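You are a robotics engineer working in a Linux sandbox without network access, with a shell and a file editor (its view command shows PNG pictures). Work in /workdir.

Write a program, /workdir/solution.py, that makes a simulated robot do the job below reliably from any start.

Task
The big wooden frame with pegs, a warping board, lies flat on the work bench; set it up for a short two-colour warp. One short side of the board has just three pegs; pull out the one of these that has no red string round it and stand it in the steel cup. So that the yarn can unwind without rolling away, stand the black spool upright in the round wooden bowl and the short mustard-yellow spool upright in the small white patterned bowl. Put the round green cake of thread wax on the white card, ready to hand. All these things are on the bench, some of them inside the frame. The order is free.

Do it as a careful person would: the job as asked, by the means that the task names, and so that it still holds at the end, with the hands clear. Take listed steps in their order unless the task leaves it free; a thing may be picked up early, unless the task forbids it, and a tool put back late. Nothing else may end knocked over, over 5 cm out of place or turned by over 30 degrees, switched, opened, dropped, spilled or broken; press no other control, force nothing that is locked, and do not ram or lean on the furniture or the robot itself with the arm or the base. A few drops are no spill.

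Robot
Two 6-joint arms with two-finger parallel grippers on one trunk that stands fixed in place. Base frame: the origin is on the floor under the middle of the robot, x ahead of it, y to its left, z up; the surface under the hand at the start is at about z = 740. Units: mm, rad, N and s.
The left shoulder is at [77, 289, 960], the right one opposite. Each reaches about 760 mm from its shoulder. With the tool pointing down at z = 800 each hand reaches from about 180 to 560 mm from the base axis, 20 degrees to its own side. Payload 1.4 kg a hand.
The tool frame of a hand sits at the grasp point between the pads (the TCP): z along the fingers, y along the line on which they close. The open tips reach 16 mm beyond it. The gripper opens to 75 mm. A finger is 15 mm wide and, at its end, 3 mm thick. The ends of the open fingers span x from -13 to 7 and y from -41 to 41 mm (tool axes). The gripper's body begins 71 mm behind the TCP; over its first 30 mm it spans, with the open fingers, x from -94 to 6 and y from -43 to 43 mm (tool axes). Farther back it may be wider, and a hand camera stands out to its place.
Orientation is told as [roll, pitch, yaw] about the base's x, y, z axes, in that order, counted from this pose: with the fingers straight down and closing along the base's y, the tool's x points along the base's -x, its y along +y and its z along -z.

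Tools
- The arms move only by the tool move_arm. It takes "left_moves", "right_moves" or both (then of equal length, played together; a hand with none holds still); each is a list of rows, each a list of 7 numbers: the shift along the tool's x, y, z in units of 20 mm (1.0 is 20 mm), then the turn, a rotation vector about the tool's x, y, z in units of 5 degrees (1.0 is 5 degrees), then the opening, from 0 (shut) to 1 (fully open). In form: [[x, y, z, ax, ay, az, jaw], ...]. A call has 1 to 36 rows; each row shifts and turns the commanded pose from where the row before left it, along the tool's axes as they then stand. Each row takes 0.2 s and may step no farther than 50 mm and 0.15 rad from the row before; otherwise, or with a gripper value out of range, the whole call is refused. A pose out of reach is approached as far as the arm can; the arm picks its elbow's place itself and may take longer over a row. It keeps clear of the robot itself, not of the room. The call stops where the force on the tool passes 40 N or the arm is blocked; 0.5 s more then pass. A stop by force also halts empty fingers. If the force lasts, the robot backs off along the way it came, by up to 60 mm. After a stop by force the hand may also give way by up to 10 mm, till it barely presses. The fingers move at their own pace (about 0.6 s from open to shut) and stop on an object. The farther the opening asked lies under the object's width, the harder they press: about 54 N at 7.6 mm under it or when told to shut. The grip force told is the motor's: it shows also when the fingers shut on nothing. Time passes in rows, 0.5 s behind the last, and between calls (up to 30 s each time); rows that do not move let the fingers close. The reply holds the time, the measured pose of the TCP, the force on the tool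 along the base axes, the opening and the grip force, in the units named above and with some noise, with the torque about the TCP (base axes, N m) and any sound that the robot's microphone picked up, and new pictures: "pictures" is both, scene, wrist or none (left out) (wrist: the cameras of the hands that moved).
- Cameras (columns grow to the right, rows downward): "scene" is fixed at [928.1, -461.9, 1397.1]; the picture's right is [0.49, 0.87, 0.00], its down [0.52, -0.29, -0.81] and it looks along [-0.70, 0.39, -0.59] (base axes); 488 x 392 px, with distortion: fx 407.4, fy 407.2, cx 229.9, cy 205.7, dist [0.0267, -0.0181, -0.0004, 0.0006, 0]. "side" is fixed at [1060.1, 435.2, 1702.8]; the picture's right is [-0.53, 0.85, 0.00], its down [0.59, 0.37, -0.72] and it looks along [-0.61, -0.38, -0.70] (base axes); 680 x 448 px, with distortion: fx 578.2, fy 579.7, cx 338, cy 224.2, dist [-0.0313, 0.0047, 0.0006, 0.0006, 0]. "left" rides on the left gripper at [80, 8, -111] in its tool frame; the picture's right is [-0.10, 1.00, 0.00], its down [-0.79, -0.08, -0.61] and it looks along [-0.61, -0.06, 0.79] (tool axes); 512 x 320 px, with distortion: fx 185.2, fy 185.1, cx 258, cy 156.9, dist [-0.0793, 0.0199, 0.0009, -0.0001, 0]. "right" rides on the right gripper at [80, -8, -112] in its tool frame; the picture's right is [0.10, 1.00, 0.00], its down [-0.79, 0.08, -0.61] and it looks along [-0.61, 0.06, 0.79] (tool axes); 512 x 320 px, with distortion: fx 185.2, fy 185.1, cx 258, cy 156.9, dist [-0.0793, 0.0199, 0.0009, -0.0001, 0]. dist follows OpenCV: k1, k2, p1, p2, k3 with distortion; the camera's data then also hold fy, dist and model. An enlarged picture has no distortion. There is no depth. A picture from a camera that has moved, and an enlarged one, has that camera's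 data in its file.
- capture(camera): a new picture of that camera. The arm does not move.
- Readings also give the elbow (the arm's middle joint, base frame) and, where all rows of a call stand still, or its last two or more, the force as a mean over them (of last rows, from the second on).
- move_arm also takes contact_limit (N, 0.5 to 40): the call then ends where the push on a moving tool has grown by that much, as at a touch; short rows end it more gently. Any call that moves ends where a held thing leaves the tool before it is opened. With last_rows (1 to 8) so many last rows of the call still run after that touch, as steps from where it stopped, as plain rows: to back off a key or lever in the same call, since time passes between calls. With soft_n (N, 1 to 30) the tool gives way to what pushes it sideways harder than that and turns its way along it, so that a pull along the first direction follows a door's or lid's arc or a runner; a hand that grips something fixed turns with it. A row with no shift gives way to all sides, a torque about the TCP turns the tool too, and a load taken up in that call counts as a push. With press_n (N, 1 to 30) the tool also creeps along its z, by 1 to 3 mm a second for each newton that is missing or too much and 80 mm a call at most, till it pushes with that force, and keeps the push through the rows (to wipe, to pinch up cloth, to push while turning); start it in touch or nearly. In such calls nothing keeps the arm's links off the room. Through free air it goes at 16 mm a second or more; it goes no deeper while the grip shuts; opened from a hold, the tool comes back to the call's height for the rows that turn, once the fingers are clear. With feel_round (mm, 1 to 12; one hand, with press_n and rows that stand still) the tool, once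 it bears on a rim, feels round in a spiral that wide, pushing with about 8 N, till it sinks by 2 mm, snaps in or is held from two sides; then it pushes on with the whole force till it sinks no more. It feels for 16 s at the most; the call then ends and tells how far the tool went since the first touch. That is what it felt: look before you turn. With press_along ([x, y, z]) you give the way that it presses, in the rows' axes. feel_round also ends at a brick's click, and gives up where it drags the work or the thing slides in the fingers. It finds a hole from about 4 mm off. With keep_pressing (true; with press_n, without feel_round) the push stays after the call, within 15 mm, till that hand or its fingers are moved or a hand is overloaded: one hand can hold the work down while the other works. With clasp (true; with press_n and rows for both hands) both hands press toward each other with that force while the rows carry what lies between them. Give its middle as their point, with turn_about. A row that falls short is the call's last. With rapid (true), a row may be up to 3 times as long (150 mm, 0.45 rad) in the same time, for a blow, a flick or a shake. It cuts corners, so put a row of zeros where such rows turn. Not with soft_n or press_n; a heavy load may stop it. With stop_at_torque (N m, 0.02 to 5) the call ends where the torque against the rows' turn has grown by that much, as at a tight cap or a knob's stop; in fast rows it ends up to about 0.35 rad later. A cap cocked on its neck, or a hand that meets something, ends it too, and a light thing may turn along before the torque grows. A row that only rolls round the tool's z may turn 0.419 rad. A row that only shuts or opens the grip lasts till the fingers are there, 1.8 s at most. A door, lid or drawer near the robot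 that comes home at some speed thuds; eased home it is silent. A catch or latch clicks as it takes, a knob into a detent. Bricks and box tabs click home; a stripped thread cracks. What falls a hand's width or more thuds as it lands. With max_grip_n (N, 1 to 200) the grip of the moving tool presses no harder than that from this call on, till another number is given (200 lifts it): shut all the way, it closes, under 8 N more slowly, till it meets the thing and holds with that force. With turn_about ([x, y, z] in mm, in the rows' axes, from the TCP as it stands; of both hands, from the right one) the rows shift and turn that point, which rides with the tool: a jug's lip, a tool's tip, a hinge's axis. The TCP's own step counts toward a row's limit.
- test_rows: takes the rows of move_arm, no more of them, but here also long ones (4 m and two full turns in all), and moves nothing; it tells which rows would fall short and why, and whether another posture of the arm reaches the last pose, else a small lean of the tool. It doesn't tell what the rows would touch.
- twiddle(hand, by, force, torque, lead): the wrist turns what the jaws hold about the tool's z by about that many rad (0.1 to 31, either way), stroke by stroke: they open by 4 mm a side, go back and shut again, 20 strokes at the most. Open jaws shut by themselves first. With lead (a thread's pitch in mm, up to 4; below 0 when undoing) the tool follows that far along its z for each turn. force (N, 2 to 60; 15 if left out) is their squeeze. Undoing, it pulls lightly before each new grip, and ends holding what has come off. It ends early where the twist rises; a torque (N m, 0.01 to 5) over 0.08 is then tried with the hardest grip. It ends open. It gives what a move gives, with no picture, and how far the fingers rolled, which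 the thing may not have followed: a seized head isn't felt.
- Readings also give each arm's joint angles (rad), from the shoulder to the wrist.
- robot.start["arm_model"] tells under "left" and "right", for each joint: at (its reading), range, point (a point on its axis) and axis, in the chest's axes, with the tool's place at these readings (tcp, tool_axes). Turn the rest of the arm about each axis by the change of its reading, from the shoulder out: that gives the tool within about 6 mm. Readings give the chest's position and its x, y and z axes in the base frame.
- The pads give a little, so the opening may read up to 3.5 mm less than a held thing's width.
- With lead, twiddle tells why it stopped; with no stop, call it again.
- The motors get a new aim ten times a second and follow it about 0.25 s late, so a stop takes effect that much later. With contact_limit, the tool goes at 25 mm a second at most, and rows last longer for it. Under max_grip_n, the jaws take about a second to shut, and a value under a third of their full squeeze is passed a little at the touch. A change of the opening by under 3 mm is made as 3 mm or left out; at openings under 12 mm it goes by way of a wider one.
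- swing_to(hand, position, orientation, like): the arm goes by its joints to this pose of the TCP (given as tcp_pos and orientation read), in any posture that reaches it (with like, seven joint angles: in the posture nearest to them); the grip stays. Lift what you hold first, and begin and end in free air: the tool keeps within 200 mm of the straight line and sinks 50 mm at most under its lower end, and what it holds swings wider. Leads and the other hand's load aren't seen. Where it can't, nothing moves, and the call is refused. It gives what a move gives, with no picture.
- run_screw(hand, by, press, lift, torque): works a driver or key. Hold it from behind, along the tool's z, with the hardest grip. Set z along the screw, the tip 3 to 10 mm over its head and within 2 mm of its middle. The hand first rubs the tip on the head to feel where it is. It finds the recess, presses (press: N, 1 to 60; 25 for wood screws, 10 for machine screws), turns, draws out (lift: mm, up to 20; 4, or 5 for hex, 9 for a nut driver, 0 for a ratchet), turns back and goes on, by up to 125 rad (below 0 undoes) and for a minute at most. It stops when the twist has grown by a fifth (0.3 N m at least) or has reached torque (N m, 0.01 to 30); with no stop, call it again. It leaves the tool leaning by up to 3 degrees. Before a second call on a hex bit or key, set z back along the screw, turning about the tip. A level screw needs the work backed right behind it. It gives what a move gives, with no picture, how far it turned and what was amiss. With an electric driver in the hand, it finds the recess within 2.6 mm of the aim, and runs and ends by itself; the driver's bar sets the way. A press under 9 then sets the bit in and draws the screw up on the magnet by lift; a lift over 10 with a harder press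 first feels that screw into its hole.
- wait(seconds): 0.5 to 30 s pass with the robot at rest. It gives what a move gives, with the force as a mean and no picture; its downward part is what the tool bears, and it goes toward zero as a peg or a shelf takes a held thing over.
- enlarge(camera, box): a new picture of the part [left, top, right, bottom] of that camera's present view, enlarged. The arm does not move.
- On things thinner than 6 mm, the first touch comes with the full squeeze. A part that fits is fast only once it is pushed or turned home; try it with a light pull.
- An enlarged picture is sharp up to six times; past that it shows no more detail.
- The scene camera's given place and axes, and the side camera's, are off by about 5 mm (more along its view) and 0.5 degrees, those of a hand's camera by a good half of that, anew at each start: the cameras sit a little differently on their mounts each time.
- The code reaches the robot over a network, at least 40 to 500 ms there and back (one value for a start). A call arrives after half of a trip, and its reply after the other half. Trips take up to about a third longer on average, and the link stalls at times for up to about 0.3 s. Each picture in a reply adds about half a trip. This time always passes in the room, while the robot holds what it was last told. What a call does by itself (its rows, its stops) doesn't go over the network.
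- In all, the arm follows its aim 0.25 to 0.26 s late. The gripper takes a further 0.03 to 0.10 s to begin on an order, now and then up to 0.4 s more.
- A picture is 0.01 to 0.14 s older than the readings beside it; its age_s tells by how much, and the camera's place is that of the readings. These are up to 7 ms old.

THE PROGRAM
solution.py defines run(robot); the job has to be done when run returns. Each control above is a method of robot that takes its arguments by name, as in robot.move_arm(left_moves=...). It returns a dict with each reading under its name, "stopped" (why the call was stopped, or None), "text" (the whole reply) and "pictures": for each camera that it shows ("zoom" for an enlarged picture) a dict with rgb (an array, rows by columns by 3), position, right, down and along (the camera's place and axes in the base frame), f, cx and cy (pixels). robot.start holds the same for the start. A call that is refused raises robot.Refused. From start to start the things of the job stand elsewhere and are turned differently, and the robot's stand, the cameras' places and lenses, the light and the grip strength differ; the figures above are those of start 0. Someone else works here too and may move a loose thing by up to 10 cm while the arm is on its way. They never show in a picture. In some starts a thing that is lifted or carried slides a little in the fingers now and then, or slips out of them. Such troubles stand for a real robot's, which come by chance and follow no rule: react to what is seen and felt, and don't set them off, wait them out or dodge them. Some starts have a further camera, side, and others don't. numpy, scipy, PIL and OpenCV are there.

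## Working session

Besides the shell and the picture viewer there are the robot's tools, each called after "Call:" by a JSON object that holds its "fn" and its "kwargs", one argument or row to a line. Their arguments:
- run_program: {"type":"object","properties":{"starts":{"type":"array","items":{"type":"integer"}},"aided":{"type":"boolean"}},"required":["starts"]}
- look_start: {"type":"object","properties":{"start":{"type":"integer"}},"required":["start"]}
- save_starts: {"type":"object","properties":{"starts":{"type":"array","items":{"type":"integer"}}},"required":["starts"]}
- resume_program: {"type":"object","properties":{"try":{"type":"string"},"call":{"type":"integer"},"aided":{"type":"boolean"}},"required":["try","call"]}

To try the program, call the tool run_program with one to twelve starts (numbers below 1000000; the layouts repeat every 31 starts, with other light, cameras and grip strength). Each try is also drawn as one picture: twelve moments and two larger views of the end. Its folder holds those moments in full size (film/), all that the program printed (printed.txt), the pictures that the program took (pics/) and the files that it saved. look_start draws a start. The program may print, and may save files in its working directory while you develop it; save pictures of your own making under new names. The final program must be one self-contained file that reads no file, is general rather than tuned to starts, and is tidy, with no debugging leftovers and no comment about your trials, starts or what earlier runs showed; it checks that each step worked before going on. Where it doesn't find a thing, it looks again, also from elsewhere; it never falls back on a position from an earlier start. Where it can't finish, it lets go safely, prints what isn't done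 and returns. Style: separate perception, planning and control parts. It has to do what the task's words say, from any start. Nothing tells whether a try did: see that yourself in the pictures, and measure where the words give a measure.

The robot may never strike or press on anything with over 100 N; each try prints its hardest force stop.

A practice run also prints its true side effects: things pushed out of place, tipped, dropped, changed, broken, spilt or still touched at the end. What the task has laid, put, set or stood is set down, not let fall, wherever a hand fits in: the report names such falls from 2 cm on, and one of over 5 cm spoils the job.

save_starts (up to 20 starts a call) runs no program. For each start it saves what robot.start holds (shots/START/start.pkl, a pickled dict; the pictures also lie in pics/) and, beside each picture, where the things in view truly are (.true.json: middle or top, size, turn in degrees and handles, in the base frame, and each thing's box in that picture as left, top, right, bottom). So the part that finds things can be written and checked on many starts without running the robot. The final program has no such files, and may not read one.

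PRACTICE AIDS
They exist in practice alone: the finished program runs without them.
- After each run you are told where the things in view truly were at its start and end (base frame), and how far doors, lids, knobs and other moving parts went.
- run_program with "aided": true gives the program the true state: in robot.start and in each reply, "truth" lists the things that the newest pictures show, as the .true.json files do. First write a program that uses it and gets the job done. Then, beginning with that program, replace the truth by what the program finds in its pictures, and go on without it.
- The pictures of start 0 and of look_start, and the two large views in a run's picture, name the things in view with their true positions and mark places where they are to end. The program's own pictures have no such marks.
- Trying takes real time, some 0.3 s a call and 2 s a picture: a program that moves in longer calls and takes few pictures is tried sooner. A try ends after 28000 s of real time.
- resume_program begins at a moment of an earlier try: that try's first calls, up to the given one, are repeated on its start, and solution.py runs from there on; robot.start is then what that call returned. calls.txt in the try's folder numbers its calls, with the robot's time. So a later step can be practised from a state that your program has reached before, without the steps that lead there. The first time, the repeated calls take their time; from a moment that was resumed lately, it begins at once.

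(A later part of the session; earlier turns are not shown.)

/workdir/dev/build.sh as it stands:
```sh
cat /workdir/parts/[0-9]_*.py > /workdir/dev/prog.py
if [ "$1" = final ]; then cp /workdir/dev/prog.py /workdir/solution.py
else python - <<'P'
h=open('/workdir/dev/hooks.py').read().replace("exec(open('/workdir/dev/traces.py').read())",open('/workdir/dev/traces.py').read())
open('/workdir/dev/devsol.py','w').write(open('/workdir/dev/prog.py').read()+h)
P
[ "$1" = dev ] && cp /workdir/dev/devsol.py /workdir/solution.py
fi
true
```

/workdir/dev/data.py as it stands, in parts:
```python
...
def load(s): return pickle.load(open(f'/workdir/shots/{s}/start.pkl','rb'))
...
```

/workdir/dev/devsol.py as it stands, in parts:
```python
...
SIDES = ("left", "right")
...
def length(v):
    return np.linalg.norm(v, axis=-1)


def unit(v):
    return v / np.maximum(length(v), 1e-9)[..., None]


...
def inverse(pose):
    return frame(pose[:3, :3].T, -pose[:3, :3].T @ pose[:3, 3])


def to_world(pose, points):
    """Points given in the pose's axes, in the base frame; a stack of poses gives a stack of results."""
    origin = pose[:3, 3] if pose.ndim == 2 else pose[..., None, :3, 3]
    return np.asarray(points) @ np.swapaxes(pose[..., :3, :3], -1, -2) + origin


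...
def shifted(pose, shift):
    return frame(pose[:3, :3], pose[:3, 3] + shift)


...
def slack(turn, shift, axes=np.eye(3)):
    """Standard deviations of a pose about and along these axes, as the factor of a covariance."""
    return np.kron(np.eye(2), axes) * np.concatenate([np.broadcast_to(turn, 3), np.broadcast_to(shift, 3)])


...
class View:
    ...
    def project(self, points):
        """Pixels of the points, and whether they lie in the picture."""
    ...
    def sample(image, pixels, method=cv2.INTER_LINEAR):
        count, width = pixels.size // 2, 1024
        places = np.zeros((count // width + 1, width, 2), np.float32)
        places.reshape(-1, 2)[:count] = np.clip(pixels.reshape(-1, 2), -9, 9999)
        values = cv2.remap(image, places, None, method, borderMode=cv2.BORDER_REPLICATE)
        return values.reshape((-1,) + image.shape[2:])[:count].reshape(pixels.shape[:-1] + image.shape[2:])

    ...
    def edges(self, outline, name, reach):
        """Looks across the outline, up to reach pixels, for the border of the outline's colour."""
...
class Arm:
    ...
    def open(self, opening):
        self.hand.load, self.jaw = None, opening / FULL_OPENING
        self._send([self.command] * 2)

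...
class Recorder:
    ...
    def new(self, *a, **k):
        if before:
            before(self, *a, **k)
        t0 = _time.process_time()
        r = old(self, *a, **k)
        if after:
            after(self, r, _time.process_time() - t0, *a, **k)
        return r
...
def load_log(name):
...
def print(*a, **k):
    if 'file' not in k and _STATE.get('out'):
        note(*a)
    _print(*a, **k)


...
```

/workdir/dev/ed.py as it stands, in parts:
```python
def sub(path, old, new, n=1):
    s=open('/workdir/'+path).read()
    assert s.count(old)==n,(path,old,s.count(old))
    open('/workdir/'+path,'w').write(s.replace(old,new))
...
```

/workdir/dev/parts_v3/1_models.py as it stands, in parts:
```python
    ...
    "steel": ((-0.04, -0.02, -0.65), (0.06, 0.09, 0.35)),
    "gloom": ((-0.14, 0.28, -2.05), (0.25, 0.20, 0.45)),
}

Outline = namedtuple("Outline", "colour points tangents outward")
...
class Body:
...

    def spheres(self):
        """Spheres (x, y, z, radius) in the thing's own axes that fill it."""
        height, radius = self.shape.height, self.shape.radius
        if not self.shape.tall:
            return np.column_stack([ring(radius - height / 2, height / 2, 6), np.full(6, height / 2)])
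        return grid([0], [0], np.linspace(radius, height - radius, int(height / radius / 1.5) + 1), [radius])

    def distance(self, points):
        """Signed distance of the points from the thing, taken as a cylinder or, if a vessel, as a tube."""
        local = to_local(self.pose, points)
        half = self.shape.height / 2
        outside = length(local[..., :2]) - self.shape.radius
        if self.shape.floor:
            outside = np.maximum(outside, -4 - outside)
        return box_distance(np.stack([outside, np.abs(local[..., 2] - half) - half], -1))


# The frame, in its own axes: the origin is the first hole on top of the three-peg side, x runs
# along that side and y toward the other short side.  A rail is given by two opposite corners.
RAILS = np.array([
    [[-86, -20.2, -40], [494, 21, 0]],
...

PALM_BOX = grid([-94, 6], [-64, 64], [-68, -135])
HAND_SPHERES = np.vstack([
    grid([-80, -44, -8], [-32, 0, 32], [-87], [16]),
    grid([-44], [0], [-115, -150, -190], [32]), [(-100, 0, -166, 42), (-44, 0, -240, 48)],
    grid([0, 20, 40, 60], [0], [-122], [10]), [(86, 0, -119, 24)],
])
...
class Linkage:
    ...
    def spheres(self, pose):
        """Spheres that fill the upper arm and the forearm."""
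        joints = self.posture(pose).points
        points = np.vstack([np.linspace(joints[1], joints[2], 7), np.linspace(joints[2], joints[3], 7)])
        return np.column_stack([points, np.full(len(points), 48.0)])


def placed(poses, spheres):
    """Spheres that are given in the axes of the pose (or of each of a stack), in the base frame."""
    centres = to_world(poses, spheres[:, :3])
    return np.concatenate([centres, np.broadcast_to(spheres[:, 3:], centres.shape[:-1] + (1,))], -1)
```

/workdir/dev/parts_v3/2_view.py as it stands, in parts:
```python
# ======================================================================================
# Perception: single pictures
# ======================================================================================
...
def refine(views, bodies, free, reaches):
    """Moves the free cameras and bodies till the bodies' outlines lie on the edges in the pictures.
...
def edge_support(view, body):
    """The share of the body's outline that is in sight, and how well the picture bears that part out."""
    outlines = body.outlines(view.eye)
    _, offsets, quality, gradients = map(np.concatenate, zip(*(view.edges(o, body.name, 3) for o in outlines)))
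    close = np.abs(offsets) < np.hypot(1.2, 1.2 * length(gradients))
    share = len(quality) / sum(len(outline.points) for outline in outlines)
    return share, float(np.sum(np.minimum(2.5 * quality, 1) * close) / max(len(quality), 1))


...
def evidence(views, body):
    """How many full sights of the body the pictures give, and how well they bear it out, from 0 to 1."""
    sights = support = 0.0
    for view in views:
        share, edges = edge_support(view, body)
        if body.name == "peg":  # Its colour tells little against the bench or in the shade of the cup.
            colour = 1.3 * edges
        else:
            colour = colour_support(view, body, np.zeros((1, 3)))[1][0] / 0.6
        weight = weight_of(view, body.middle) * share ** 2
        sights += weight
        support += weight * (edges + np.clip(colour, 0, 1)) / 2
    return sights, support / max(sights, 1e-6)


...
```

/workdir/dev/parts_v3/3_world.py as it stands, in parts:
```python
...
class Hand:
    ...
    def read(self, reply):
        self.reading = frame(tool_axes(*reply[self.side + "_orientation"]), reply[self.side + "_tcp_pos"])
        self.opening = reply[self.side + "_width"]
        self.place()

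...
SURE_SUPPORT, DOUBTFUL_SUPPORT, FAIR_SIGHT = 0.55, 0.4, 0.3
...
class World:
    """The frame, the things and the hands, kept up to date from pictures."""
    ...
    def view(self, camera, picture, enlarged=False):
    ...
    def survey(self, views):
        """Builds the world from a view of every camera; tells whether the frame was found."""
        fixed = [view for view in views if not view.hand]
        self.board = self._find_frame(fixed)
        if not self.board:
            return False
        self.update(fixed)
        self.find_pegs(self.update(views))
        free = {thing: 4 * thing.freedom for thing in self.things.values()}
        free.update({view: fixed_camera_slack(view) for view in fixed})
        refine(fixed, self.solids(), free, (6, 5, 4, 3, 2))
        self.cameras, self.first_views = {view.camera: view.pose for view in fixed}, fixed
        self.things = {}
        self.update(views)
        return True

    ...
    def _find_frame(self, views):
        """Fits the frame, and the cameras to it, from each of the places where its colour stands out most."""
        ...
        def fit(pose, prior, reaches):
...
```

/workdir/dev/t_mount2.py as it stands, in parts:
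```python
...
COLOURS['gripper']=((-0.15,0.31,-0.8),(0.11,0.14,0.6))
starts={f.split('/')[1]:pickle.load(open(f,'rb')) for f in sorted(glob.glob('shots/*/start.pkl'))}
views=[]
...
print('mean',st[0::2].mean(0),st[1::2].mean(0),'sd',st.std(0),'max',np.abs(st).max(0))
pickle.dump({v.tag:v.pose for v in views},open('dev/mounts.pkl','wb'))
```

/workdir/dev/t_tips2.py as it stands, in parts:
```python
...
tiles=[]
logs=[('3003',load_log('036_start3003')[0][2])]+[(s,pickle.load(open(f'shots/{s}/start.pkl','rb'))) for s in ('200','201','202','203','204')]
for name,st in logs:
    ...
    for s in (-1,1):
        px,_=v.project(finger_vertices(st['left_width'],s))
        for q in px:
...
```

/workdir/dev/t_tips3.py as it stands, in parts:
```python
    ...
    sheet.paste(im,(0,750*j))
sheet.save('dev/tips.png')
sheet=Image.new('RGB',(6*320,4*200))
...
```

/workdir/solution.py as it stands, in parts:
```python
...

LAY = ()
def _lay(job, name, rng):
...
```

```bash
cd /workdir && export OMP_NUM_THREADS=1 && python - <<'E'
import sys; sys.path.insert(0,'dev')
from ed import *
sub('parts/1_models.py','''    "gloom": ((-0.14, 0.28, -2.05), (0.25, 0.20, 0.45)),
''','''    "gloom": ((-0.14, 0.28, -2.05), (0.25, 0.20, 0.45)),
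    "gripper": ((-0.15, 0.31, -0.80), (0.11, 0.14, 0.60)),
''',1)
sub('parts/1_models.py','''PALM_BOX = ''','''# A finger's outline as the hand's camera sees it, in the tool's axes with y counted from its inner face.
FINGER_BORDER = np.array([[-36, 0, -27.7], [-7, 0, 14], [7.3, 0.9, 17.3], [5.5, 7.8, -11.7], [8.4, 21.3, -52.1]])
PALM_BOX = ''',1)
sub('parts/3_world.py','''    def spheres(self):
        return np.vstack([placed(self.pose, HAND_SPHERES), self.linkage.spheres(self.reading)])
''','''    def spheres(self):
        return np.vstack([placed(self.pose, HAND_SPHERES), self.linkage.spheres(self.reading)])

    def outlines(self, eye):
        for sign in (-1, 1):
            corners = to_world(self.pose, (FINGER_BORDER + [0, self.opening / 2, 0]) * [1, sign, 1])
            points = np.linspace(corners[:-1], corners[1:], 25)[1::2].reshape(-1, 3)
            tangents = np.tile(unit(np.diff(corners, axis=0)), (12, 1))
            yield Outline("gripper", points, tangents, sign * np.cross(tangents, points - eye))

    def fit_mount(self, view):
        """Finds where the camera truly sits on the hand, from the open fingers in its picture."""
        stated, fits = view.pose, []
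        for ahead in (0, -6, 6):
            view.pose = shifted(stated, ahead * stated[:3, 2])
            refine([view], [self], {view: slack(0.003, [2, 2, 4], stated[:3, :3])}, (12, 8, 5, 3, 2))
            fits.append((np.prod(edge_support(view, self)) - 0.003 * abs(ahead), view.pose))
        view.pose = max([(0.5, stated), *fits], key=lambda fit: fit[0])[1]
        self.mount = inverse(self.pose) @ view.pose
''',1)
sub('parts/2_view.py','''    outlines = body.outlines(view.eye)
    _, offsets''','''    outlines = list(body.outlines(view.eye))
    _, offsets''',1)
sub('parts/3_world.py','''        fixed = [view for view in views if not view.hand]
        self.board = self._find_frame(fixed)
''','''        for view in views:
            if view.hand:
                view.hand.fit_mount(view)
        fixed = [view for view in views if not view.hand]
        self.board = self._find_frame(fixed)
''',1)
E
sh dev/build.sh none && cat > dev/t_mount3.py <<'E'
import sys,glob,json,pickle,time
sys.path.insert(0,'dev')
from devsol import *
np.set_printoptions(precision=2,suppress=True,linewidth=200)
ref=pickle.load(open('dev/mounts.pkl','rb'))
out=[]
for f in sorted(glob.glob('shots/*/start.pkl')):
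    s=f.split('/')[1]; st=pickle.load(open(f,'rb')); w=World(st)
    for side in SIDES:
        v=w.view(side,st['pictures'][side]); h=w.hands[side]; t=time.process_time(); m=h.mount
        h.fit_mount(v); tip=to_world(inverse(h.mount),[0,0,10])-to_world(inverse(ref[s,side]),[0,0,10])
        out.append([*tip,*edge_support(v,h),time.process_time()-t,length(to_world(inverse(h.mount),[0,0,10])-to_world(inverse(m),[0,0,10]))])
out=np.array(out); print('mean',out.mean(0),'\nsd',out.std(0),'\nmin',out.min(0),'\nmax',out.max(0))
for run in ['036_start3003']+[d.split('/')[1] for d in sorted(glob.glob('runs/034*'))]:
    log=load_log(run); st=log[0][2]; last=st; res={s:[] for s in SIDES}
    for i,(n,k,r) in enumerate(log):
        if 'left_width' in r: last=r
        for side in SIDES:
            if side in r.get('pictures',{}) and last[side+'_width']>54:
                w=World(st); h=w.hands[side]; h.read(last); m=h.mount
                v=w.view(side,r['pictures'][side]); h.fit_mount(v)
                res[side].append([*(to_world(h.mount@inverse(m),[0,0,10])-[0,0,10]),h.opening,edge_support(v,h)[1]])
    for side in SIDES:
        a=np.array(res[side]); print(run,side,len(a),'first',a[0],'median',np.median(a,0),'sd',a.std(0)[:3],'narrow',np.median(a[a[:,3]<62],0)[:3] if (a[:,3]<62).any() else '')
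E
python dev/t_mount3.py
```

```text
mean [ 0.03  0.07 -0.08  1.    0.85  0.03  3.4 ] 
sd [0.13 0.35 0.87 0.   0.11 0.   1.71] 
min [-0.53 -0.75 -2.93  1.    0.33  0.03  0.  ] 
max [0.55 2.79 5.14 1.   0.96 0.04 9.21]
036_start3003 left 34 first [-1.34 -3.27  9.1  75.    0.91] median [-0.97 -3.14  8.37 55.5   0.85] sd [0.47 1.03 2.81] narrow [-0.84 -3.12  7.9 ]
036_start3003 right 10 first [-0.    0.    0.   75.    0.53] median [ 0.16  0.03 -1.5  75.    0.53] sd [1.05 0.64 2.74] narrow [ 0.32  0.21 -3.11]
034_start0 left 16 first [ 0.05 -2.12 -3.63 75.    0.95] median [-0.18 -2.26 -3.05 74.8   0.9 ] sd [0.37 0.15 1.  ] narrow [-0.26 -2.28 -2.59]
034_start0 right 12 first [ 2.01 -0.39  1.32 75.    0.62] median [ 2.37 -0.03 -1.12 66.9   0.74] sd [1.14 0.11 1.17] narrow [ 2.66 -0.05 -1.27]
034_start2007 left 6 first [-1.11  1.12 -0.95 75.    0.81] median [-1.44  0.8   0.9  75.    0.75] sd [0.21 0.29 1.19] narrow 
034_start2007 right 16 first [-2.13 -0.89  1.53 75.    0.53] median [-1.63 -0.87  1.   74.9   0.57] sd [1.47 0.39 0.73] narrow [-1.58 -0.85  1.35]
034_start23 left 12 first [ 2.39 -0.25 -0.51 75.    0.93] median [ 2.27 -0.24  0.22 71.6   0.88] sd [0.22 0.12 0.74] narrow [ 2.24 -0.21  0.56]
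034_start23 right 14 first [-0.92 -1.4   3.68 75.    0.92] median [-0.93 -1.4   3.89 75.    0.88] sd [0.24 0.12 0.72] narrow [-0.62 -1.55  3.2 ]
034_start5 left 16 first [-3.32 -1.39  3.65 75.    0.95] median [-3.28 -1.49  4.26 74.8   0.87] sd [0.18 0.13 0.56] narrow [-3.41 -1.44  4.65]
034_start5 right 6 first [ 2.24  1.45 -2.97 75.    0.85] median [ 1.79  1.48 -0.89 75.    0.73] sd [0.43 0.48 1.63] narrow [ 1.33  1.34 -0.82]
```

```bash
cd /workdir && export OMP_NUM_THREADS=1 && cat > dev/t_mount4.py <<'E'
import sys,glob,json,pickle,time
sys.path.insert(0,'dev')
from devsol import *
from PIL import Image, ImageDraw
np.set_printoptions(precision=2,suppress=True,linewidth=200)
items=[]
sts=[('3003',load_log('036_start3003')[0][2])]+[(f.split('/')[1],pickle.load(open(f,'rb'))) for f in sorted(glob.glob('shots/*/start.pkl'))]
for s,st in sts:
    w=World(st)
    for side in SIDES:
        v=w.view(side,st['pictures'][side]); h=w.hands[side]; h.fit_mount(v)
        pts=to_world(h.pose,np.array([[x,sg*(37.5+o),z] for sg in(-1,1) for x,o,z in ((0,0,-20),(5,9,-35))]))
        items.append((edge_support(v,h)[1],s,side,v,h,st['pictures'][side]['rgb'],v.sample(v.tint,v.project(pts)[0])-v.bench_tint))
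items.sort(key=lambda t:t[0])
print(np.array([i[0] for i in items[:30]]))
sheet=Image.new('RGB',(1800,1260))
for j,(sup,s,side,v,h,rgb,col) in enumerate(items[:9]):
    print(s,side,'%.2f'%sup,col.ravel(),v.bench_tint)
    im=Image.fromarray(np.asarray(rgb)).crop((106,100,406,310)).resize((600,420),Image.BICUBIC); d=ImageDraw.Draw(im)
    for o in h.outlines(v.eye):
        e=v.edges(o,h.name,3)
        for q,ql in zip(v.project(e.points)[0],e.quality):
            x,y=(q[0]+.5-106)*2,(q[1]+.5-100)*2; d.ellipse((x-1,y-1,x+1,y+1),fill=(0,255,0) if ql>.3 else (255,0,255))
    d.text((4,4),f'{s} {side} {sup:.2f}',fill=(255,255,0)); sheet.paste(im,((j%3)*600,(j//3)*420))
sheet.save('dev/tips.png')
E
python dev/t_mount4.py
```

```text
[0.33 0.46 0.53 0.53 0.59 0.6  0.61 0.62 0.64 0.65 0.65 0.66 0.66 0.67 0.68 0.69 0.71 0.72 0.73 0.73 0.74 0.74 0.74 0.74 0.74 0.75 0.76 0.76 0.76 0.76]
13 right 0.33 [-0.03  0.18 -0.93 -0.07  0.23 -1.06  0.02  0.06 -1.33 -0.02  0.1  -1.5 ] [ 0.26 -0.43  4.91]
229 right 0.46 [-0.06  0.16 -1.04 -0.04  0.21 -1.49 -0.07  0.2  -1.12 -0.07  0.25 -1.24] [ 0.32 -0.48  4.79]
3003 right 0.53 [-0.03  0.23 -1.02 -0.1   0.19 -1.15 -0.    0.12 -1.37  0.03  0.1  -1.61] [ 0.3  -0.48  4.73]
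200 right 0.53 [-0.04  0.16 -0.89 -0.05  0.24 -1.16 -0.04  0.06 -1.2  -0.02  0.13 -1.48] [ 0.32 -0.47  4.77]
8 right 0.59 [-0.11  0.22 -0.8  -0.09  0.2  -1.21 -0.05  0.15 -1.11 -0.09  0.22 -1.14] [ 0.35 -0.48  4.72]
1 right 0.60 [-0.01  0.19 -1.01 -0.02  0.27 -1.15  0.02  0.1  -1.37 -0.06  0.29 -1.31] [ 0.3  -0.46  4.82]
27 right 0.61 [-0.07  0.23 -1.   -0.05  0.23 -1.14  0.01  0.12 -1.37 -0.06  0.25 -1.42] [ 0.29 -0.44  4.88]
0 right 0.62 [-0.1   0.26 -0.92 -0.09  0.26 -1.07 -0.03  0.13 -1.34 -0.04  0.14 -1.53] [ 0.26 -0.47  4.64]
2 right 0.64 [-0.08  0.24 -0.93 -0.09  0.27 -0.97  0.03  0.14 -1.43 -0.06  0.21 -1.54] [ 0.3  -0.46  4.66]
```

View /workdir/dev/tips.png

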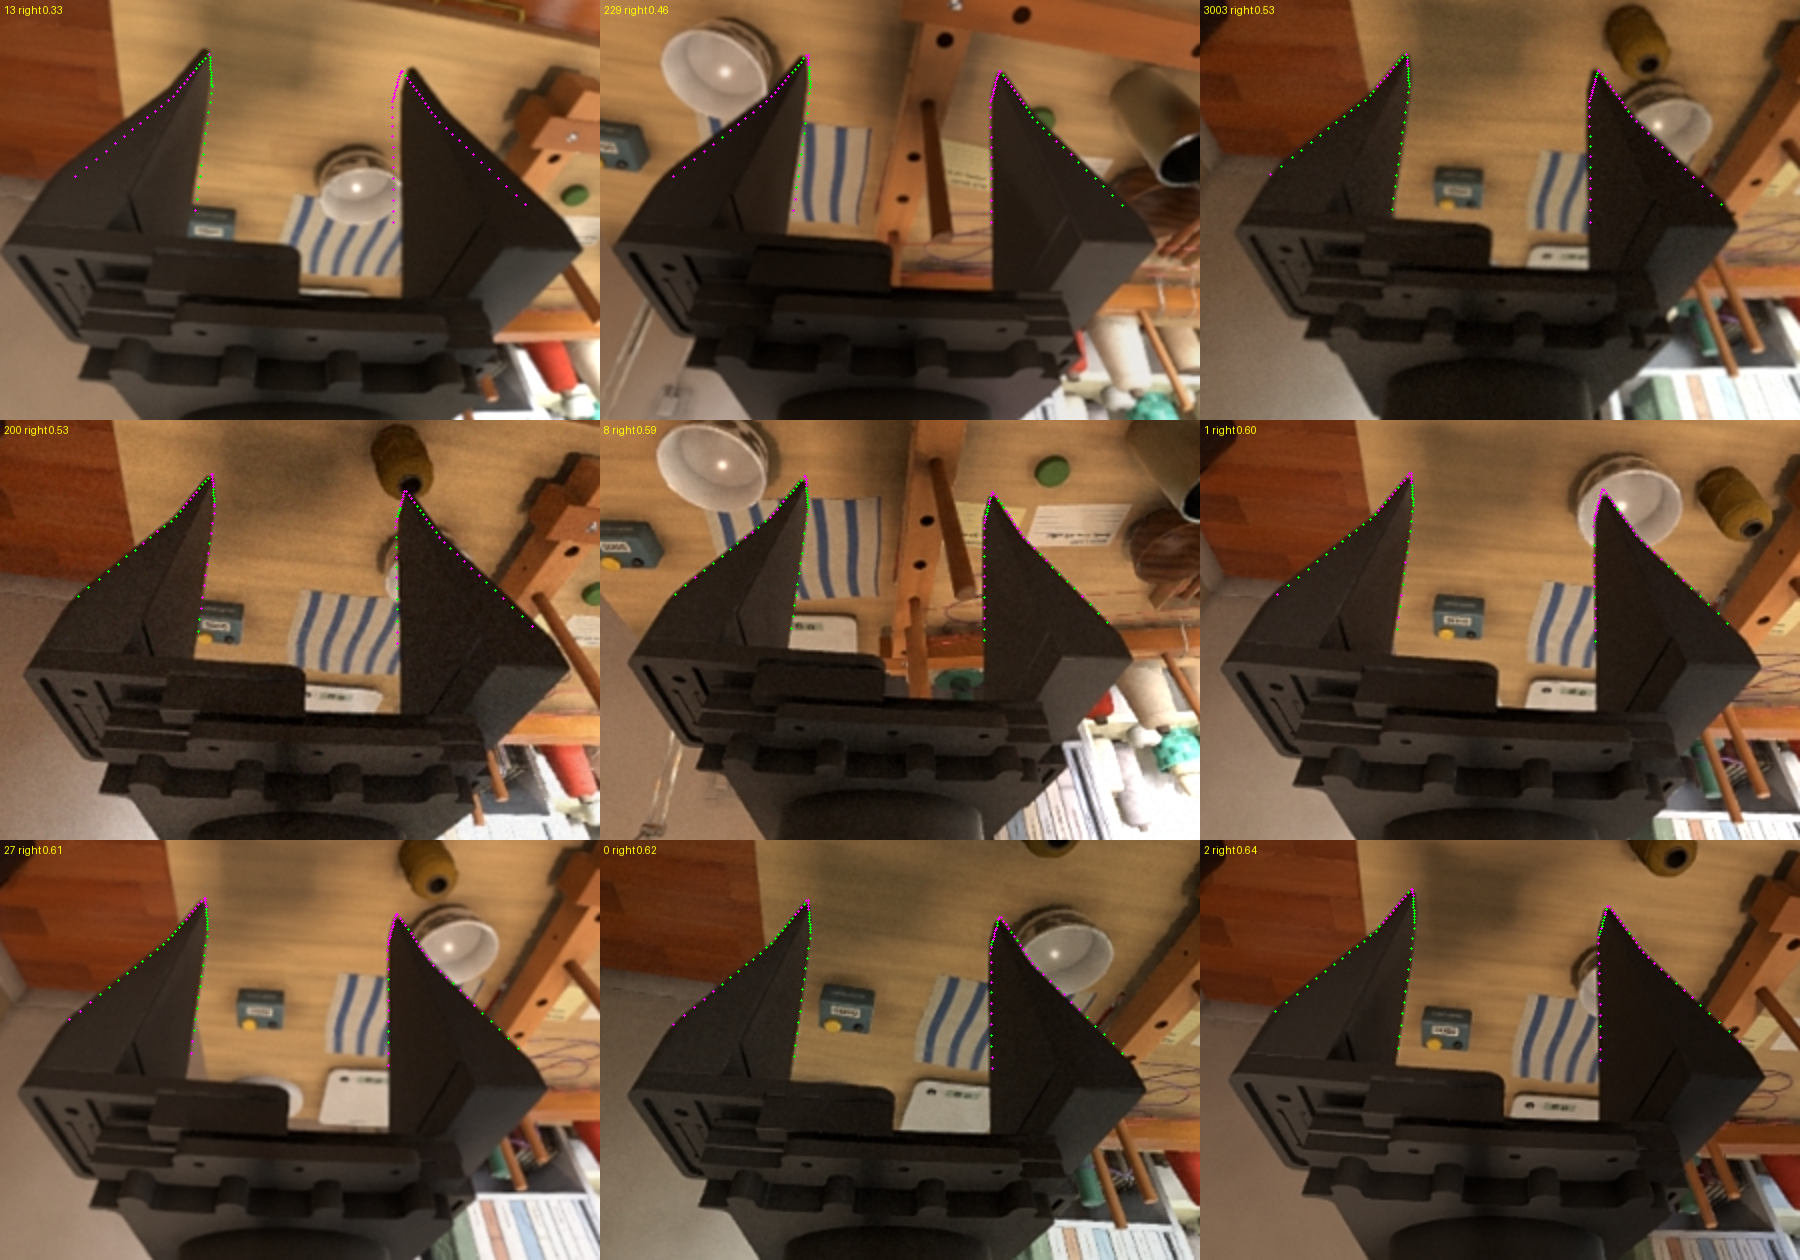

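```bash
cd /workdir && export OMP_NUM_THREADS=1 && sed -i 's/"gripper": .*/"gripper": ((-0.11, 0.25, -1.10), (0.13, 0.17, 0.50)),/' parts/1_models.py && sh dev/build.sh none && sed -i "/^COLOURS\['gripper'\]/d" dev/t_mount2.py && python dev/t_mount2.py && python dev/t_mount3.py
```

```text
[-0.16 -0.98  0.11]
SIGN 1
[[-36.     0.   -27.33]
 [ -7.22  -0.    14.07]
 [  7.38   0.82  17.38]
 [  5.83   7.54 -12.28]
 [  8.95  21.01 -53.04]
 [  6.46  22.83 -66.99]]
-1 0 0.04 +- 0.14 q 0.70
-1 1 -0.06 +- 0.18 q 0.53
-1 2 -0.08 +- 0.22 q 0.54
-1 3 0.01 +- 0.13 q 0.61
-1 4 0.50 +- 1.07 q 0.35
1 0 -0.02 +- 0.18 q 0.67
1 1 0.06 +- 0.18 q 0.48
1 2 0.16 +- 0.25 q 0.48
1 3 0.12 +- 0.30 q 0.62
1 4 0.50 +- 0.28 q 0.51
mean [-0.03  0.01  0.05  0.16  0.18  0.1 ] [ 0.03  0.   -0.03  0.01 -0.02  0.29] sd [0.09 0.1  0.1  1.59 1.52 3.07] max [0.33 0.27 0.29 4.33 4.82 8.77]
mean [ 0.02 -0.02  0.19  1.    0.89  0.03  3.49] 
sd [0.04 0.12 0.31 0.   0.06 0.   1.7 ] 
min [-0.1  -0.37 -0.59  1.    0.54  0.03  0.26] 
max [0.16 0.32 1.08 1.   0.96 0.04 9.26]
036_start3003 left 34 first [-1.37 -3.27  8.97 75.    0.85] median [-1.09 -3.25  8.65 55.5   0.87] sd [0.23 0.08 0.51] narrow [-1.08 -3.23  8.31]
036_start3003 right 10 first [ 0.86  0.04 -3.56 75.    0.73] median [ 0.75  0.18 -3.91 75.    0.8 ] sd [0.85 0.63 3.13] narrow [ 0.65  0.22 -4.5 ]
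034_start0 left 16 first [ 0.06 -2.1  -3.52 75.    0.93] median [ 0.02 -2.2  -3.48 74.8   0.92] sd [0.17 0.06 0.49] narrow [-0.2  -2.26 -2.79]
034_start0 right 12 first [ 2.92 -0.09 -1.04 75.    0.84] median [ 2.84 -0.04 -1.28 66.9   0.87] sd [0.26 0.1  0.85] narrow [ 2.74 -0.05 -1.27]
034_start2007 left 6 first [-1.06  1.17 -1.01 75.    0.78] median [-1.32  1.02 -0.13 75.    0.8 ] sd [0.3  0.21 0.99] narrow 
034_start2007 right 16 first [-1.84 -0.89  0.58 75.    0.85] median [-1.83 -0.89  0.89 74.9   0.8 ] sd [0.4  0.27 0.57] narrow [-2.28 -0.88  1.16]
034_start23 left 12 first [ 2.3  -0.26 -0.63 75.    0.66] median [ 2.3  -0.27  0.14 71.6   0.89] sd [0.18 0.11 0.49] narrow [ 2.36 -0.22  0.03]
034_start23 right 14 first [-0.96 -1.39  3.79 75.    0.9 ] median [-0.95 -1.4   4.01 75.    0.92] sd [0.11 0.04 0.25] narrow [-0.88 -1.45  3.89]
034_start5 left 16 first [-3.23 -1.34  3.73 75.    0.86] median [-3.31 -1.51  4.48 74.8   0.92] sd [0.15 0.13 0.48] narrow [-3.46 -1.45  4.83]
034_start5 right 6 first [ 1.75  1.34 -1.55 75.    0.96] median [ 1.8   1.42 -1.17 75.    0.84] sd [0.37 0.33 0.67] narrow [ 1.37  1.39 -0.88]
```

```bash
cd /workdir && export OMP_NUM_THREADS=1 && sed -i 's/^FINGER_BORDER = .*/FINGER_BORDER = np.array([[-36, 0, -27.3], [-7.2, 0, 14.1], [7.4, 0.8, 17.4], [5.8, 7.5, -12.3], [9, 21, -53]])/' parts/1_models.py && python - <<'E'
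import sys; sys.path.insert(0,'dev')
from ed import *
sub('parts/3_world.py','max([(0.5, stated), *fits]','max([(DOUBTFUL_SUPPORT, stated), *fits]',1)
E
sh dev/build.sh dev && awk 'length>120' parts/*.py && python - <<'E'
import sys,glob,pickle
sys.path.insert(0,'dev')
from devsol import *
np.set_printoptions(precision=1,suppress=True,linewidth=200)
out=[]
for f in sorted(glob.glob('shots/*/start.pkl')):
    s=f.split('/')[1]; st=pickle.load(open(f,'rb')); w=World(st)
    for side in SIDES:
        v=w.view(side,st['pictures'][side]); h=w.hands[side]; m=h.mount; h.fit_mount(v)
        e=to_world(h.mount@inverse(m),[0,0,10])-[0,0,10]
        out.append((length(e),s,side,e,edge_support(v,h)[1]))
out.sort(key=lambda t:-t[0])
for o in out[:10]: print(o)
print(min(o[4] for o in out))
E
```

```text
(np.float64(9.423897356448498), '27', 'left', array([-7.7, -1.5,  5.2]), 0.8857166171073914)
(np.float64(9.122147812994276), '7', 'right', array([-6.8,  4.6,  4. ]), 0.9036703109741211)
(np.float64(7.9509504183017174), '13', 'right', array([-6.6, -0.4,  4.5]), 0.8134133219718933)
(np.float64(7.735771088248534), '226', 'left', array([-7.5, -0.6,  1.9]), 0.8996648788452148)
(np.float64(6.930373538615346), '10', 'left', array([ 5.6,  2.8, -3. ]), 0.8916444778442383)
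(np.float64(6.674249579339837), '233', 'left', array([-1.7,  3.4,  5.5]), 0.8349587321281433)
(np.float64(6.633341083910864), '15', 'left', array([-5. ,  4.3,  0.8]), 0.9316828846931458)
(np.float64(6.42130594688613), '24', 'left', array([ 4.9,  1.4, -3.9]), 0.920823872089386)
(np.float64(6.3070054956339066), '229', 'left', array([-3.8, -1.6,  4.8]), 0.9177153706550598)
(np.float64(6.257049266620166), '4', 'right', array([-3.5,  1.1,  5.1]), 0.9399929642677307)
0.541178286075592
```

Call:
{"fn": "run_program", "kwargs": {
  "starts": [3003,27,7],
  "aided": true
}}

```text
start 3003: the program ran to its end; ended at 241 s after 184 calls; force stops 0; side effects: none; picture: runs/037_start3003/film.png
truly, at the start (base frame, mm): idle peg middle [430.0, -144.0, 863.0], turned -90.0 degrees; steel cup top [410.0, 100.0, 744.0], turned -90.0 degrees; yarn spool middle [420.0, 260.0, 797.0], turned -90.0 degrees; wooden bowl top [550.0, 190.0, 747.0], turned -90.0 degrees; yarn spool middle [334.0, -346.0, 779.0], turned 85.0 degrees; patterned bowl top [438.0, -285.0, 744.0], turned 176.0 degrees; wax cake middle [470.0, 0.0, 748.0], turned -90.0 degrees; warp card middle [560.0, 70.0, 740.0], turned -86.0 degrees; steel cup middle [410.0, 100.0, 798.0], turned -90.0 degrees; wooden bowl middle [550.0, 190.0, 770.0], turned -90.0 degrees; patterned bowl middle [438.0, -285.0, 768.0], turned 176.0 degrees; warping board middle [565.0, 295.0, 776.0], turned -90.0 degrees; spare peg middle [615.0, 293.0, 753.0], turned -90.0 degrees; zero key middle [612.0, -501.0, 775.0], slid to -0.0 (shut 0.0, open 4.0); end counter middle [600.0, -520.0, 757.0], turned -90.0 degrees; old warp slip middle [565.0, -75.0, 740.0], its own corners [[533.0, -9.0, 740.0],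 [522.0, -135.0, 740.0], [597.0, -142.0, 740.0], [608.0, -15.0, 740.0]], 100% lying open
truly, at the end (base frame, mm): idle peg middle [414.0, 99.0, 832.0], turned -67.0 degrees; steel cup top [410.0, 100.0, 744.0], turned -90.0 degrees; yarn spool middle [552.0, 188.0, 803.0], turned -97.0 degrees; wooden bowl top [550.0, 190.0, 747.0], turned -90.0 degrees; yarn spool middle [440.0, -285.0, 782.0], turned 123.0 degrees; patterned bowl top [438.0, -285.0, 744.0], turned 176.0 degrees; wax cake middle [562.0, 69.0, 749.0], turned -112.0 degrees; warp card middle [560.0, 70.0, 740.0], turned -86.0 degrees; patterned bowl middle [438.0, -285.0, 768.0], turned 176.0 degrees; start ring middle [528.0, 437.0, 743.0], turned -90.0 degrees; idle peg middle [362.0, 743.0, 840.0], turned -90.0 degrees; warping board middle [564.0, 295.0, 776.0], turned -90.0 degrees; steel cup middle [410.0, 100.0, 798.0], turned -90.0 degrees; idle peg middle [431.0, 743.0, 841.0], turned -90.0 degrees; zero key middle [612.0, -501.0, 775.0], slid to -0.0 (shut 0.0, open 4.0); end counter middle [600.0, -520.0, 757.0], turned -90.0 degrees
truly, parts that move: zero key slides from 0 (shut) to 4 (open) mm: -0 at the start, -0 to -0 on the way, -0 at the end; count key slides from 0 (shut) to 4 (open) mm: -0 at the start, -0 to -0 on the way, -0 at the end; tool drawer slides from 0 (shut) to 300 (open) mm: 0 at the start, 0 to 0 on the way, 0 at the end
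undone [] cpu 40 calls 184 wax [ 2. -1.] t0 bla [ 2. -2.] t0 mus [2. 0.] t0 peg [ 4. -1.] t0

start 27: the program ran to its end; ended at 269 s after 172 calls; force stops 0; side effects: none; picture: runs/037_start27/film.png
truly, at the start (base frame, mm): idle peg middle [430.0, -144.0, 863.0], turned -90.0 degrees; steel cup top [410.0, 100.0, 744.0], turned -90.0 degrees; yarn spool middle [420.0, 260.0, 797.0], turned -90.0 degrees; wooden bowl top [550.0, 190.0, 747.0], turned -90.0 degrees; yarn spool middle [334.0, -346.0, 779.0], turned 85.0 degrees; patterned bowl top [438.0, -285.0, 744.0], turned 176.0 degrees; wax cake middle [470.0, 0.0, 748.0], turned -90.0 degrees; warp card middle [560.0, 70.0, 740.0], turned -86.0 degrees; steel cup middle [410.0, 100.0, 798.0], turned -90.0 degrees; patterned bowl middle [438.0, -285.0, 768.0], turned 176.0 degrees; wooden bowl middle [550.0, 190.0, 770.0], turned -90.0 degrees; zero key middle [612.0, -501.0, 775.0], slid to -0.0 (shut 0.0, open 4.0); old warp slip middle [565.0, -75.0, 740.0], its own corners [[533.0, -9.0, 740.0], [522.0, -135.0, 740.0], [597.0, -142.0, 740.0], [608.0, -15.0, 740.0]], 100% lying open; end counter middle [600.0, -520.0, 757.0], turned -90.0 degrees; count key middle [612.0, -535.0, 775.0], slid to -0.0 (shut 0.0, open 4.0); warping board middle [565.0, 295.0, 776.0], turned -90.0 degrees
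truly, at the end (base frame, mm): idle peg middle [416.0, 96.0, 832.0], turned -72.0 degrees; steel cup top [410.0, 100.0, 744.0], turned -90.0 degrees; yarn spool middle [552.0, 187.0, 803.0], turned -97.0 degrees; wooden bowl top [550.0, 190.0, 747.0], turned -90.0 degrees; yarn spool middle [438.0, -285.0, 782.0], turned 115.0 degrees; patterned bowl top [438.0, -285.0, 744.0], turned 176.0 degrees; wax cake middle [561.0, 68.0, 749.0], turned -37.0 degrees; warp card middle [560.0, 70.0, 740.0], turned -86.0 degrees; patterned bowl middle [438.0, -285.0, 768.0], turned 176.0 degrees; start ring middle [528.0, 437.0, 743.0], turned -90.0 degrees; idle peg middle [362.0, 743.0, 840.0], turned -90.0 degrees; steel cup middle [410.0, 100.0, 798.0], turned -90.0 degrees; warping board middle [564.0, 295.0, 776.0], turned -90.0 degrees; idle peg middle [431.0, 743.0, 841.0], turned -90.0 degrees; wooden bowl middle [550.0, 190.0, 770.0], turned -90.0 degrees; zero key middle [612.0, -501.0, 775.0], slid to -0.0 (shut 0.0, open 4.0)
truly, parts that move: zero key slides from 0 (shut) to 4 (open) mm: -0 at the start, -0 to -0 on the way, -0 at the end; count key slides from 0 (shut) to 4 (open) mm: -0 at the start, -0 to -0 on the way, -0 at the end; tool drawer slides from 0 (shut) to 300 (open) mm: 0 at the start, 0 to 0 on the way, 0 at the end
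undone [] cpu 40 calls 172 wax [ 1. -2.] t0 bla [ 2. -3.] t0 mus [0. 0.] t0 peg [ 6. -4.] t0

start 7: the program ran to its end; ended at 249 s after 182 calls; force stops 0; side effects: none; picture: runs/037_start7/film.png
truly, at the start (base frame, mm): idle peg middle [430.0, -144.0, 863.0], turned -90.0 degrees; steel cup top [410.0, 100.0, 744.0], turned -90.0 degrees; yarn spool middle [420.0, 260.0, 797.0], turned -90.0 degrees; wooden bowl top [550.0, 190.0, 747.0], turned -90.0 degrees; yarn spool middle [277.0, -238.0, 779.0], turned 123.0 degrees; patterned bowl top [409.0, -365.0, 744.0], turned 78.0 degrees; wax cake middle [470.0, 0.0, 748.0], turned -90.0 degrees; warp card middle [560.0, 70.0, 740.0], turned -86.0 degrees; steel cup middle [410.0, 100.0, 798.0], turned -90.0 degrees; patterned bowl middle [409.0, -365.0, 768.0], turned 78.0 degrees; wooden bowl middle [550.0, 190.0, 770.0], turned -90.0 degrees; zero key middle [612.0, -501.0, 775.0], slid to -0.0 (shut 0.0, open 4.0); end counter middle [600.0, -520.0, 757.0], turned -90.0 degrees; count key middle [612.0, -535.0, 775.0], slid to -0.0 (shut 0.0, open 4.0); warping board middle [565.0, 295.0, 776.0], turned -90.0 degrees; old warp slip middle [565.0, -75.0, 740.0], its own corners [[533.0, -9.0, 740.0], [522.0, -135.0, 740.0], [597.0, -142.0, 740.0], [608.0, -15.0, 740.0]], 100% lying open
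truly, at the end (base frame, mm): idle peg middle [414.0, 98.0, 832.0], turned -67.0 degrees; steel cup top [410.0, 100.0, 744.0], turned -90.0 degrees; yarn spool middle [552.0, 186.0, 803.0], turned -97.0 degrees; wooden bowl top [550.0, 190.0, 747.0], turned -90.0 degrees; yarn spool middle [407.0, -365.0, 782.0], turned 17.0 degrees; patterned bowl top [409.0, -365.0, 744.0], turned 78.0 degrees; wax cake middle [564.0, 66.0, 749.0], turned -112.0 degrees; warp card middle [559.0, 71.0, 740.0], turned -86.0 degrees; patterned bowl middle [409.0, -365.0, 768.0], turned 78.0 degrees; start ring middle [528.0, 437.0, 743.0], turned -90.0 degrees; idle peg middle [362.0, 743.0, 840.0], turned -90.0 degrees; steel cup middle [410.0, 100.0, 798.0], turned -90.0 degrees; warping board middle [564.0, 295.0, 776.0], turned -90.0 degrees; idle peg middle [431.0, 743.0, 841.0], turned -90.0 degrees; zero key middle [612.0, -501.0, 775.0], slid to -0.0 (shut 0.0, open 4.0); wooden bowl middle [550.0, 190.0, 770.0], turned -90.0 degrees
truly, parts that move: zero key slides from 0 (shut) to 4 (open) mm: -0 at the start, -0 to -0 on the way, -0 at the end; count key slides from 0 (shut) to 4 (open) mm: -0 at the start, -0 to -0 on the way, -0 at the end; tool drawer slides from 0 (shut) to 300 (open) mm: 0 at the start, 0 to 0 on the way, 0 at the end
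undone [] cpu 43 calls 182 wax [ 5. -5.] t0 bla [ 2. -4.] t0 mus [-2.  0.] t0 peg [ 4. -2.] t0
```

```bash
cd /workdir && for d in runs/037*; do echo $d; grep -E "Setback|closed|load support|lowered|STOPPED" $d/trace.txt | cut -c1-150; done
```

```text
runs/037_start27
[18 38s] lowered   off [-0.7 -0.5  0.4] [ 0.1 -0.1  0.1] lag [ 3.1 -1.4  7.1]
[20 41s] closed 37.2
[27 47s] load support 0.99 hold [ 5.  -0.3 18.7] tilt 1.7 open 37.2 wax [-0.7  0.4  1.3] tilt 1/1
[32 54s] load support 0.99 hold [ 5.1  0.  18.2] tilt 0.1 open 37.2 wax [-0.4 -0.2  1.3] tilt 0/1
[37 62s] lowered touch [568.8  65.4 745.3] off [ 0.8 -1.3 35. ] [-0.1 -0.5 -0.1] lag [2.  0.2 9.1]
[52 84s] lowered   off [-0.2 -0.6 -0.7] [-0.   0.2 -0.3] lag [1.7 0.7 3.9]
[54 88s] closed 47.0
[59 93s] load support 0.90 hold [29.6  0.7 68.2] tilt 0.4 open 47.0 black [-1.2  1.5  1.6] tilt 0/0
[63 96s] load support 0.88 hold [29.3  0.5 70.2] tilt 1.3 open 47.0 black [-1.   0.6  0.7] tilt 1/0
[72 109s] lowered touch [560.1 186.9 747.3] off [ 0.5  0.5 30.3] [-0.   0.2  0.1] lag [ 0.7  1.6 10.4]
[86 135s] lowered   off [-0.5  0.3 -0.1] [ 0.  -0.1  0. ] lag [ 2.3 -0.5  2.1]
[88 138s] closed 47.7
[93 143s] load support 0.86 hold [16.4 -0.8 47.3] tilt 1.5 open 47.6 musta [-0.4  1.5  1. ] tilt 1/1
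[97 147s] load support 0.89 hold [16.  -0.8 48. ] tilt 1.0 open 47.6 musta [-0.5  1.6  1. ] tilt 1/1
[106 160s] lowered touch [ 444.9 -286.4  744. ] off [-0.2 -0.6 30. ] [-0.1  0.  -0.1] lag [-0.8 -1.5  7.7]
[122 187s] lowered   off [-0.   0.5  1.5] [-0.  0. -0.] lag [1.4 1.6 7.6]
[124 189s] closed 14.1
[149 239s] load support 0.82 hold [ 93.8  -0.3 119.5] tilt 0.4 open 14.0 peg [-0.5 -0.1  2. ] tilt 0/0
[155 243s] load support 0.93 hold [ 93.7  -0.3 119.5] tilt 0.7 open 14.0 peg [-1.2  0.1  1.1] tilt 0/1
[164 258s] lowered touch [422.4  93.  744.2] off [ 2.3 -2.1 30.1] [-0.5 -1.   0.1] lag [ 2.9 -1.7  8.8]
runs/037_start3003
[19 31s] lowered   off [-1.5  0.8 -1.7] [0.3 0.4 0.1] lag [ 0.6 -2.2  5.3]
[21 34s] closed 37.5
[26 39s] load support 0.98 hold [ 3.3 -0.2 17.2] tilt 0.1 open 37.5 wax [-0.4 -0.   1.6] tilt 0/1
[32 45s] load support 0.98 hold [ 3.8  0.  17.2] tilt 1.0 open 37.5 wax [-0.4  0.2  2.2] tilt 1/1
[43 55s] lowered touch [559.2  60.8 742.3] off [ 0.7 -0.8 32. ] [-0.  -0.2 -0.1] lag [ 4.4 -1.   7.5]
[58 75s] lowered   off [1.3 0.4 0.6] [-0.  -0.1  0.1] lag [2.9 0.4 4.3]
[60 78s] closed 46.8
[65 82s] load support 0.78 hold [30.1  0.1 71.3] tilt 0.4 open 46.8 black [-0.8  0.1  0.7] tilt 0/0
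[69 85s] load support 0.77 hold [29.9  0.  71.5] tilt 0.7 open 46.8 black [-0.6  0.5  0.9] tilt 0/0
[78 95s] lowered touch [551.5 180.2 747.6] off [ 0.1 -0.3 30.6] [ 0.  -0.1 -0.1] lag [-0.5  1.5 10.5]
[93 118s] lowered   off [-1.2 -0.5 -1.2] [ 0.3  0.3 -0.1] lag [ 2.1 -0.1  2.6]
[95 120s] closed 47.5
[102 126s] load support 0.85 hold [15.3 -0.2 50.6] tilt 1.7 open 47.5 musta [-0.5  1.   0.4] tilt 1/1
[107 130s] load support 0.87 hold [15.7 -0.1 50. ] tilt 0.6 open 47.5 musta [-0.6  0.8  0.2] tilt 0/1
[116 140s] lowered touch [ 439.1 -291.7  742.9] off [ 1.8  0.7 28.9] [ 0.  -0.4 -0. ] lag [4.3 1.8 8.7]
[131 164s] lowered   off [-0.3 -0.3  0.4] [-0.   0.1 -0.1] lag [2.2 1.7 6.8]
[133 165s] closed 14.0
[159 215s] load support 0.95 hold [ 86.9   0.5 110.9] tilt 0.8 open 14.0 peg [-1.2 -0.1  1.2] tilt 0/1
[166 218s] load support 0.94 hold [ 87.2   0.6 111.3] tilt 0.2 open 14.0 peg [-0.7  0.1  1.2] tilt 0/0
[176 232s] lowered touch [412.4  91.2 743.5] off [ 2.  -0.2 29.4] [-0.2 -0.6  0. ] lag [ 4.2 -0.8  9.1]
runs/037_start7
[19 32s] lowered   off [0.1 0.4 0.8] [-0.1 -0.1 -0. ] lag [ 2.2 -1.2  7.4]
[21 35s] closed 37.4
[26 41s] load support 0.98 hold [ 5.9  0.  18.1] tilt 1.9 open 37.4 wax [0.5 0.5 2.2] tilt 1/1
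[33 45s] load support 0.99 hold [ 6.   0.  18.3] tilt 0.1 open 37.4 wax [-0.2  0.5  1.5] tilt 0/3
[43 56s] lowered touch [561.5  62.3 742.7] off [ 3.5 -2.1 32.3] [-0.3 -0.8 -0.1] lag [ 7.6 -3.2 12.3]
[58 76s] lowered   off [-1.5  0.6 -1. ] [ 0.2  0.4 -0.2] lag [ 0.4 -1.1  3.2]
[60 79s] closed 46.8
[65 84s] load support 0.75 hold [26.7 -0.5 72.6] tilt 0.5 open 46.8 black [ 0.6 -0.2 -0.2] tilt 0/1
[69 87s] load support 0.75 hold [27.  -0.7 72.8] tilt 0.4 open 46.8 black [ 0.6 -0.6 -0.5] tilt 0/1
[78 97s] lowered touch [551.9 183.  746.4] off [ 0.4 -0.4 29.4] [-0.  -0.2  0. ] lag [ 0.7 -1.3 12.1]
[92 122s] lowered   off [-0.   0.7  0.5] [ 0.  -0.1  0. ] lag [1.6 0.5 1.9]
[94 125s] closed 49.5
[101 134s] load support 0.88 hold [18.3 -0.1 49.1] tilt 1.4 open 49.5 musta [0.3 1.2 0.8] tilt 1/1
[105 137s] load support 0.89 hold [18.6 -0.1 48.6] tilt 0.5 open 49.5 musta [0.5 0.9 0.5] tilt 0/1
[114 148s] lowered touch [ 405.  -368.5  743.5] off [ 0.1  0.  29.5] [-0.  0.  0.] lag [-0.3  0.   8.6]
[130 172s] lowered   off [-0.8  0.2 -4.2] [0.1 0.2 0.1] lag [ 0.9 -0.9  5.4]
[132 174s] closed 14.0
[158 224s] load support 0.95 hold [ 81.7  -0.  106.7] tilt 0.3 open 14.0 peg [-0.2 -0.2  1.6] tilt 0/0
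[165 228s] load support 0.94 hold [ 82.    0.3 106.7] tilt 0.3 open 14.0 peg [-0.3 -0.8  1.8] tilt 0/0
[174 241s] lowered touch [412.3  93.8 744.2] off [ 2.4 -0.4 30.2] [-0.4 -0.7 -0.1] lag [ 6.6 -2.7  9.8]
```

```bash
cd /workdir && sed -i 's/^LAY = ()/LAY = ("wax",)/' solution.py && grep -n "^LAY" solution.py
```

```text
1944:LAY = ("wax",)
```

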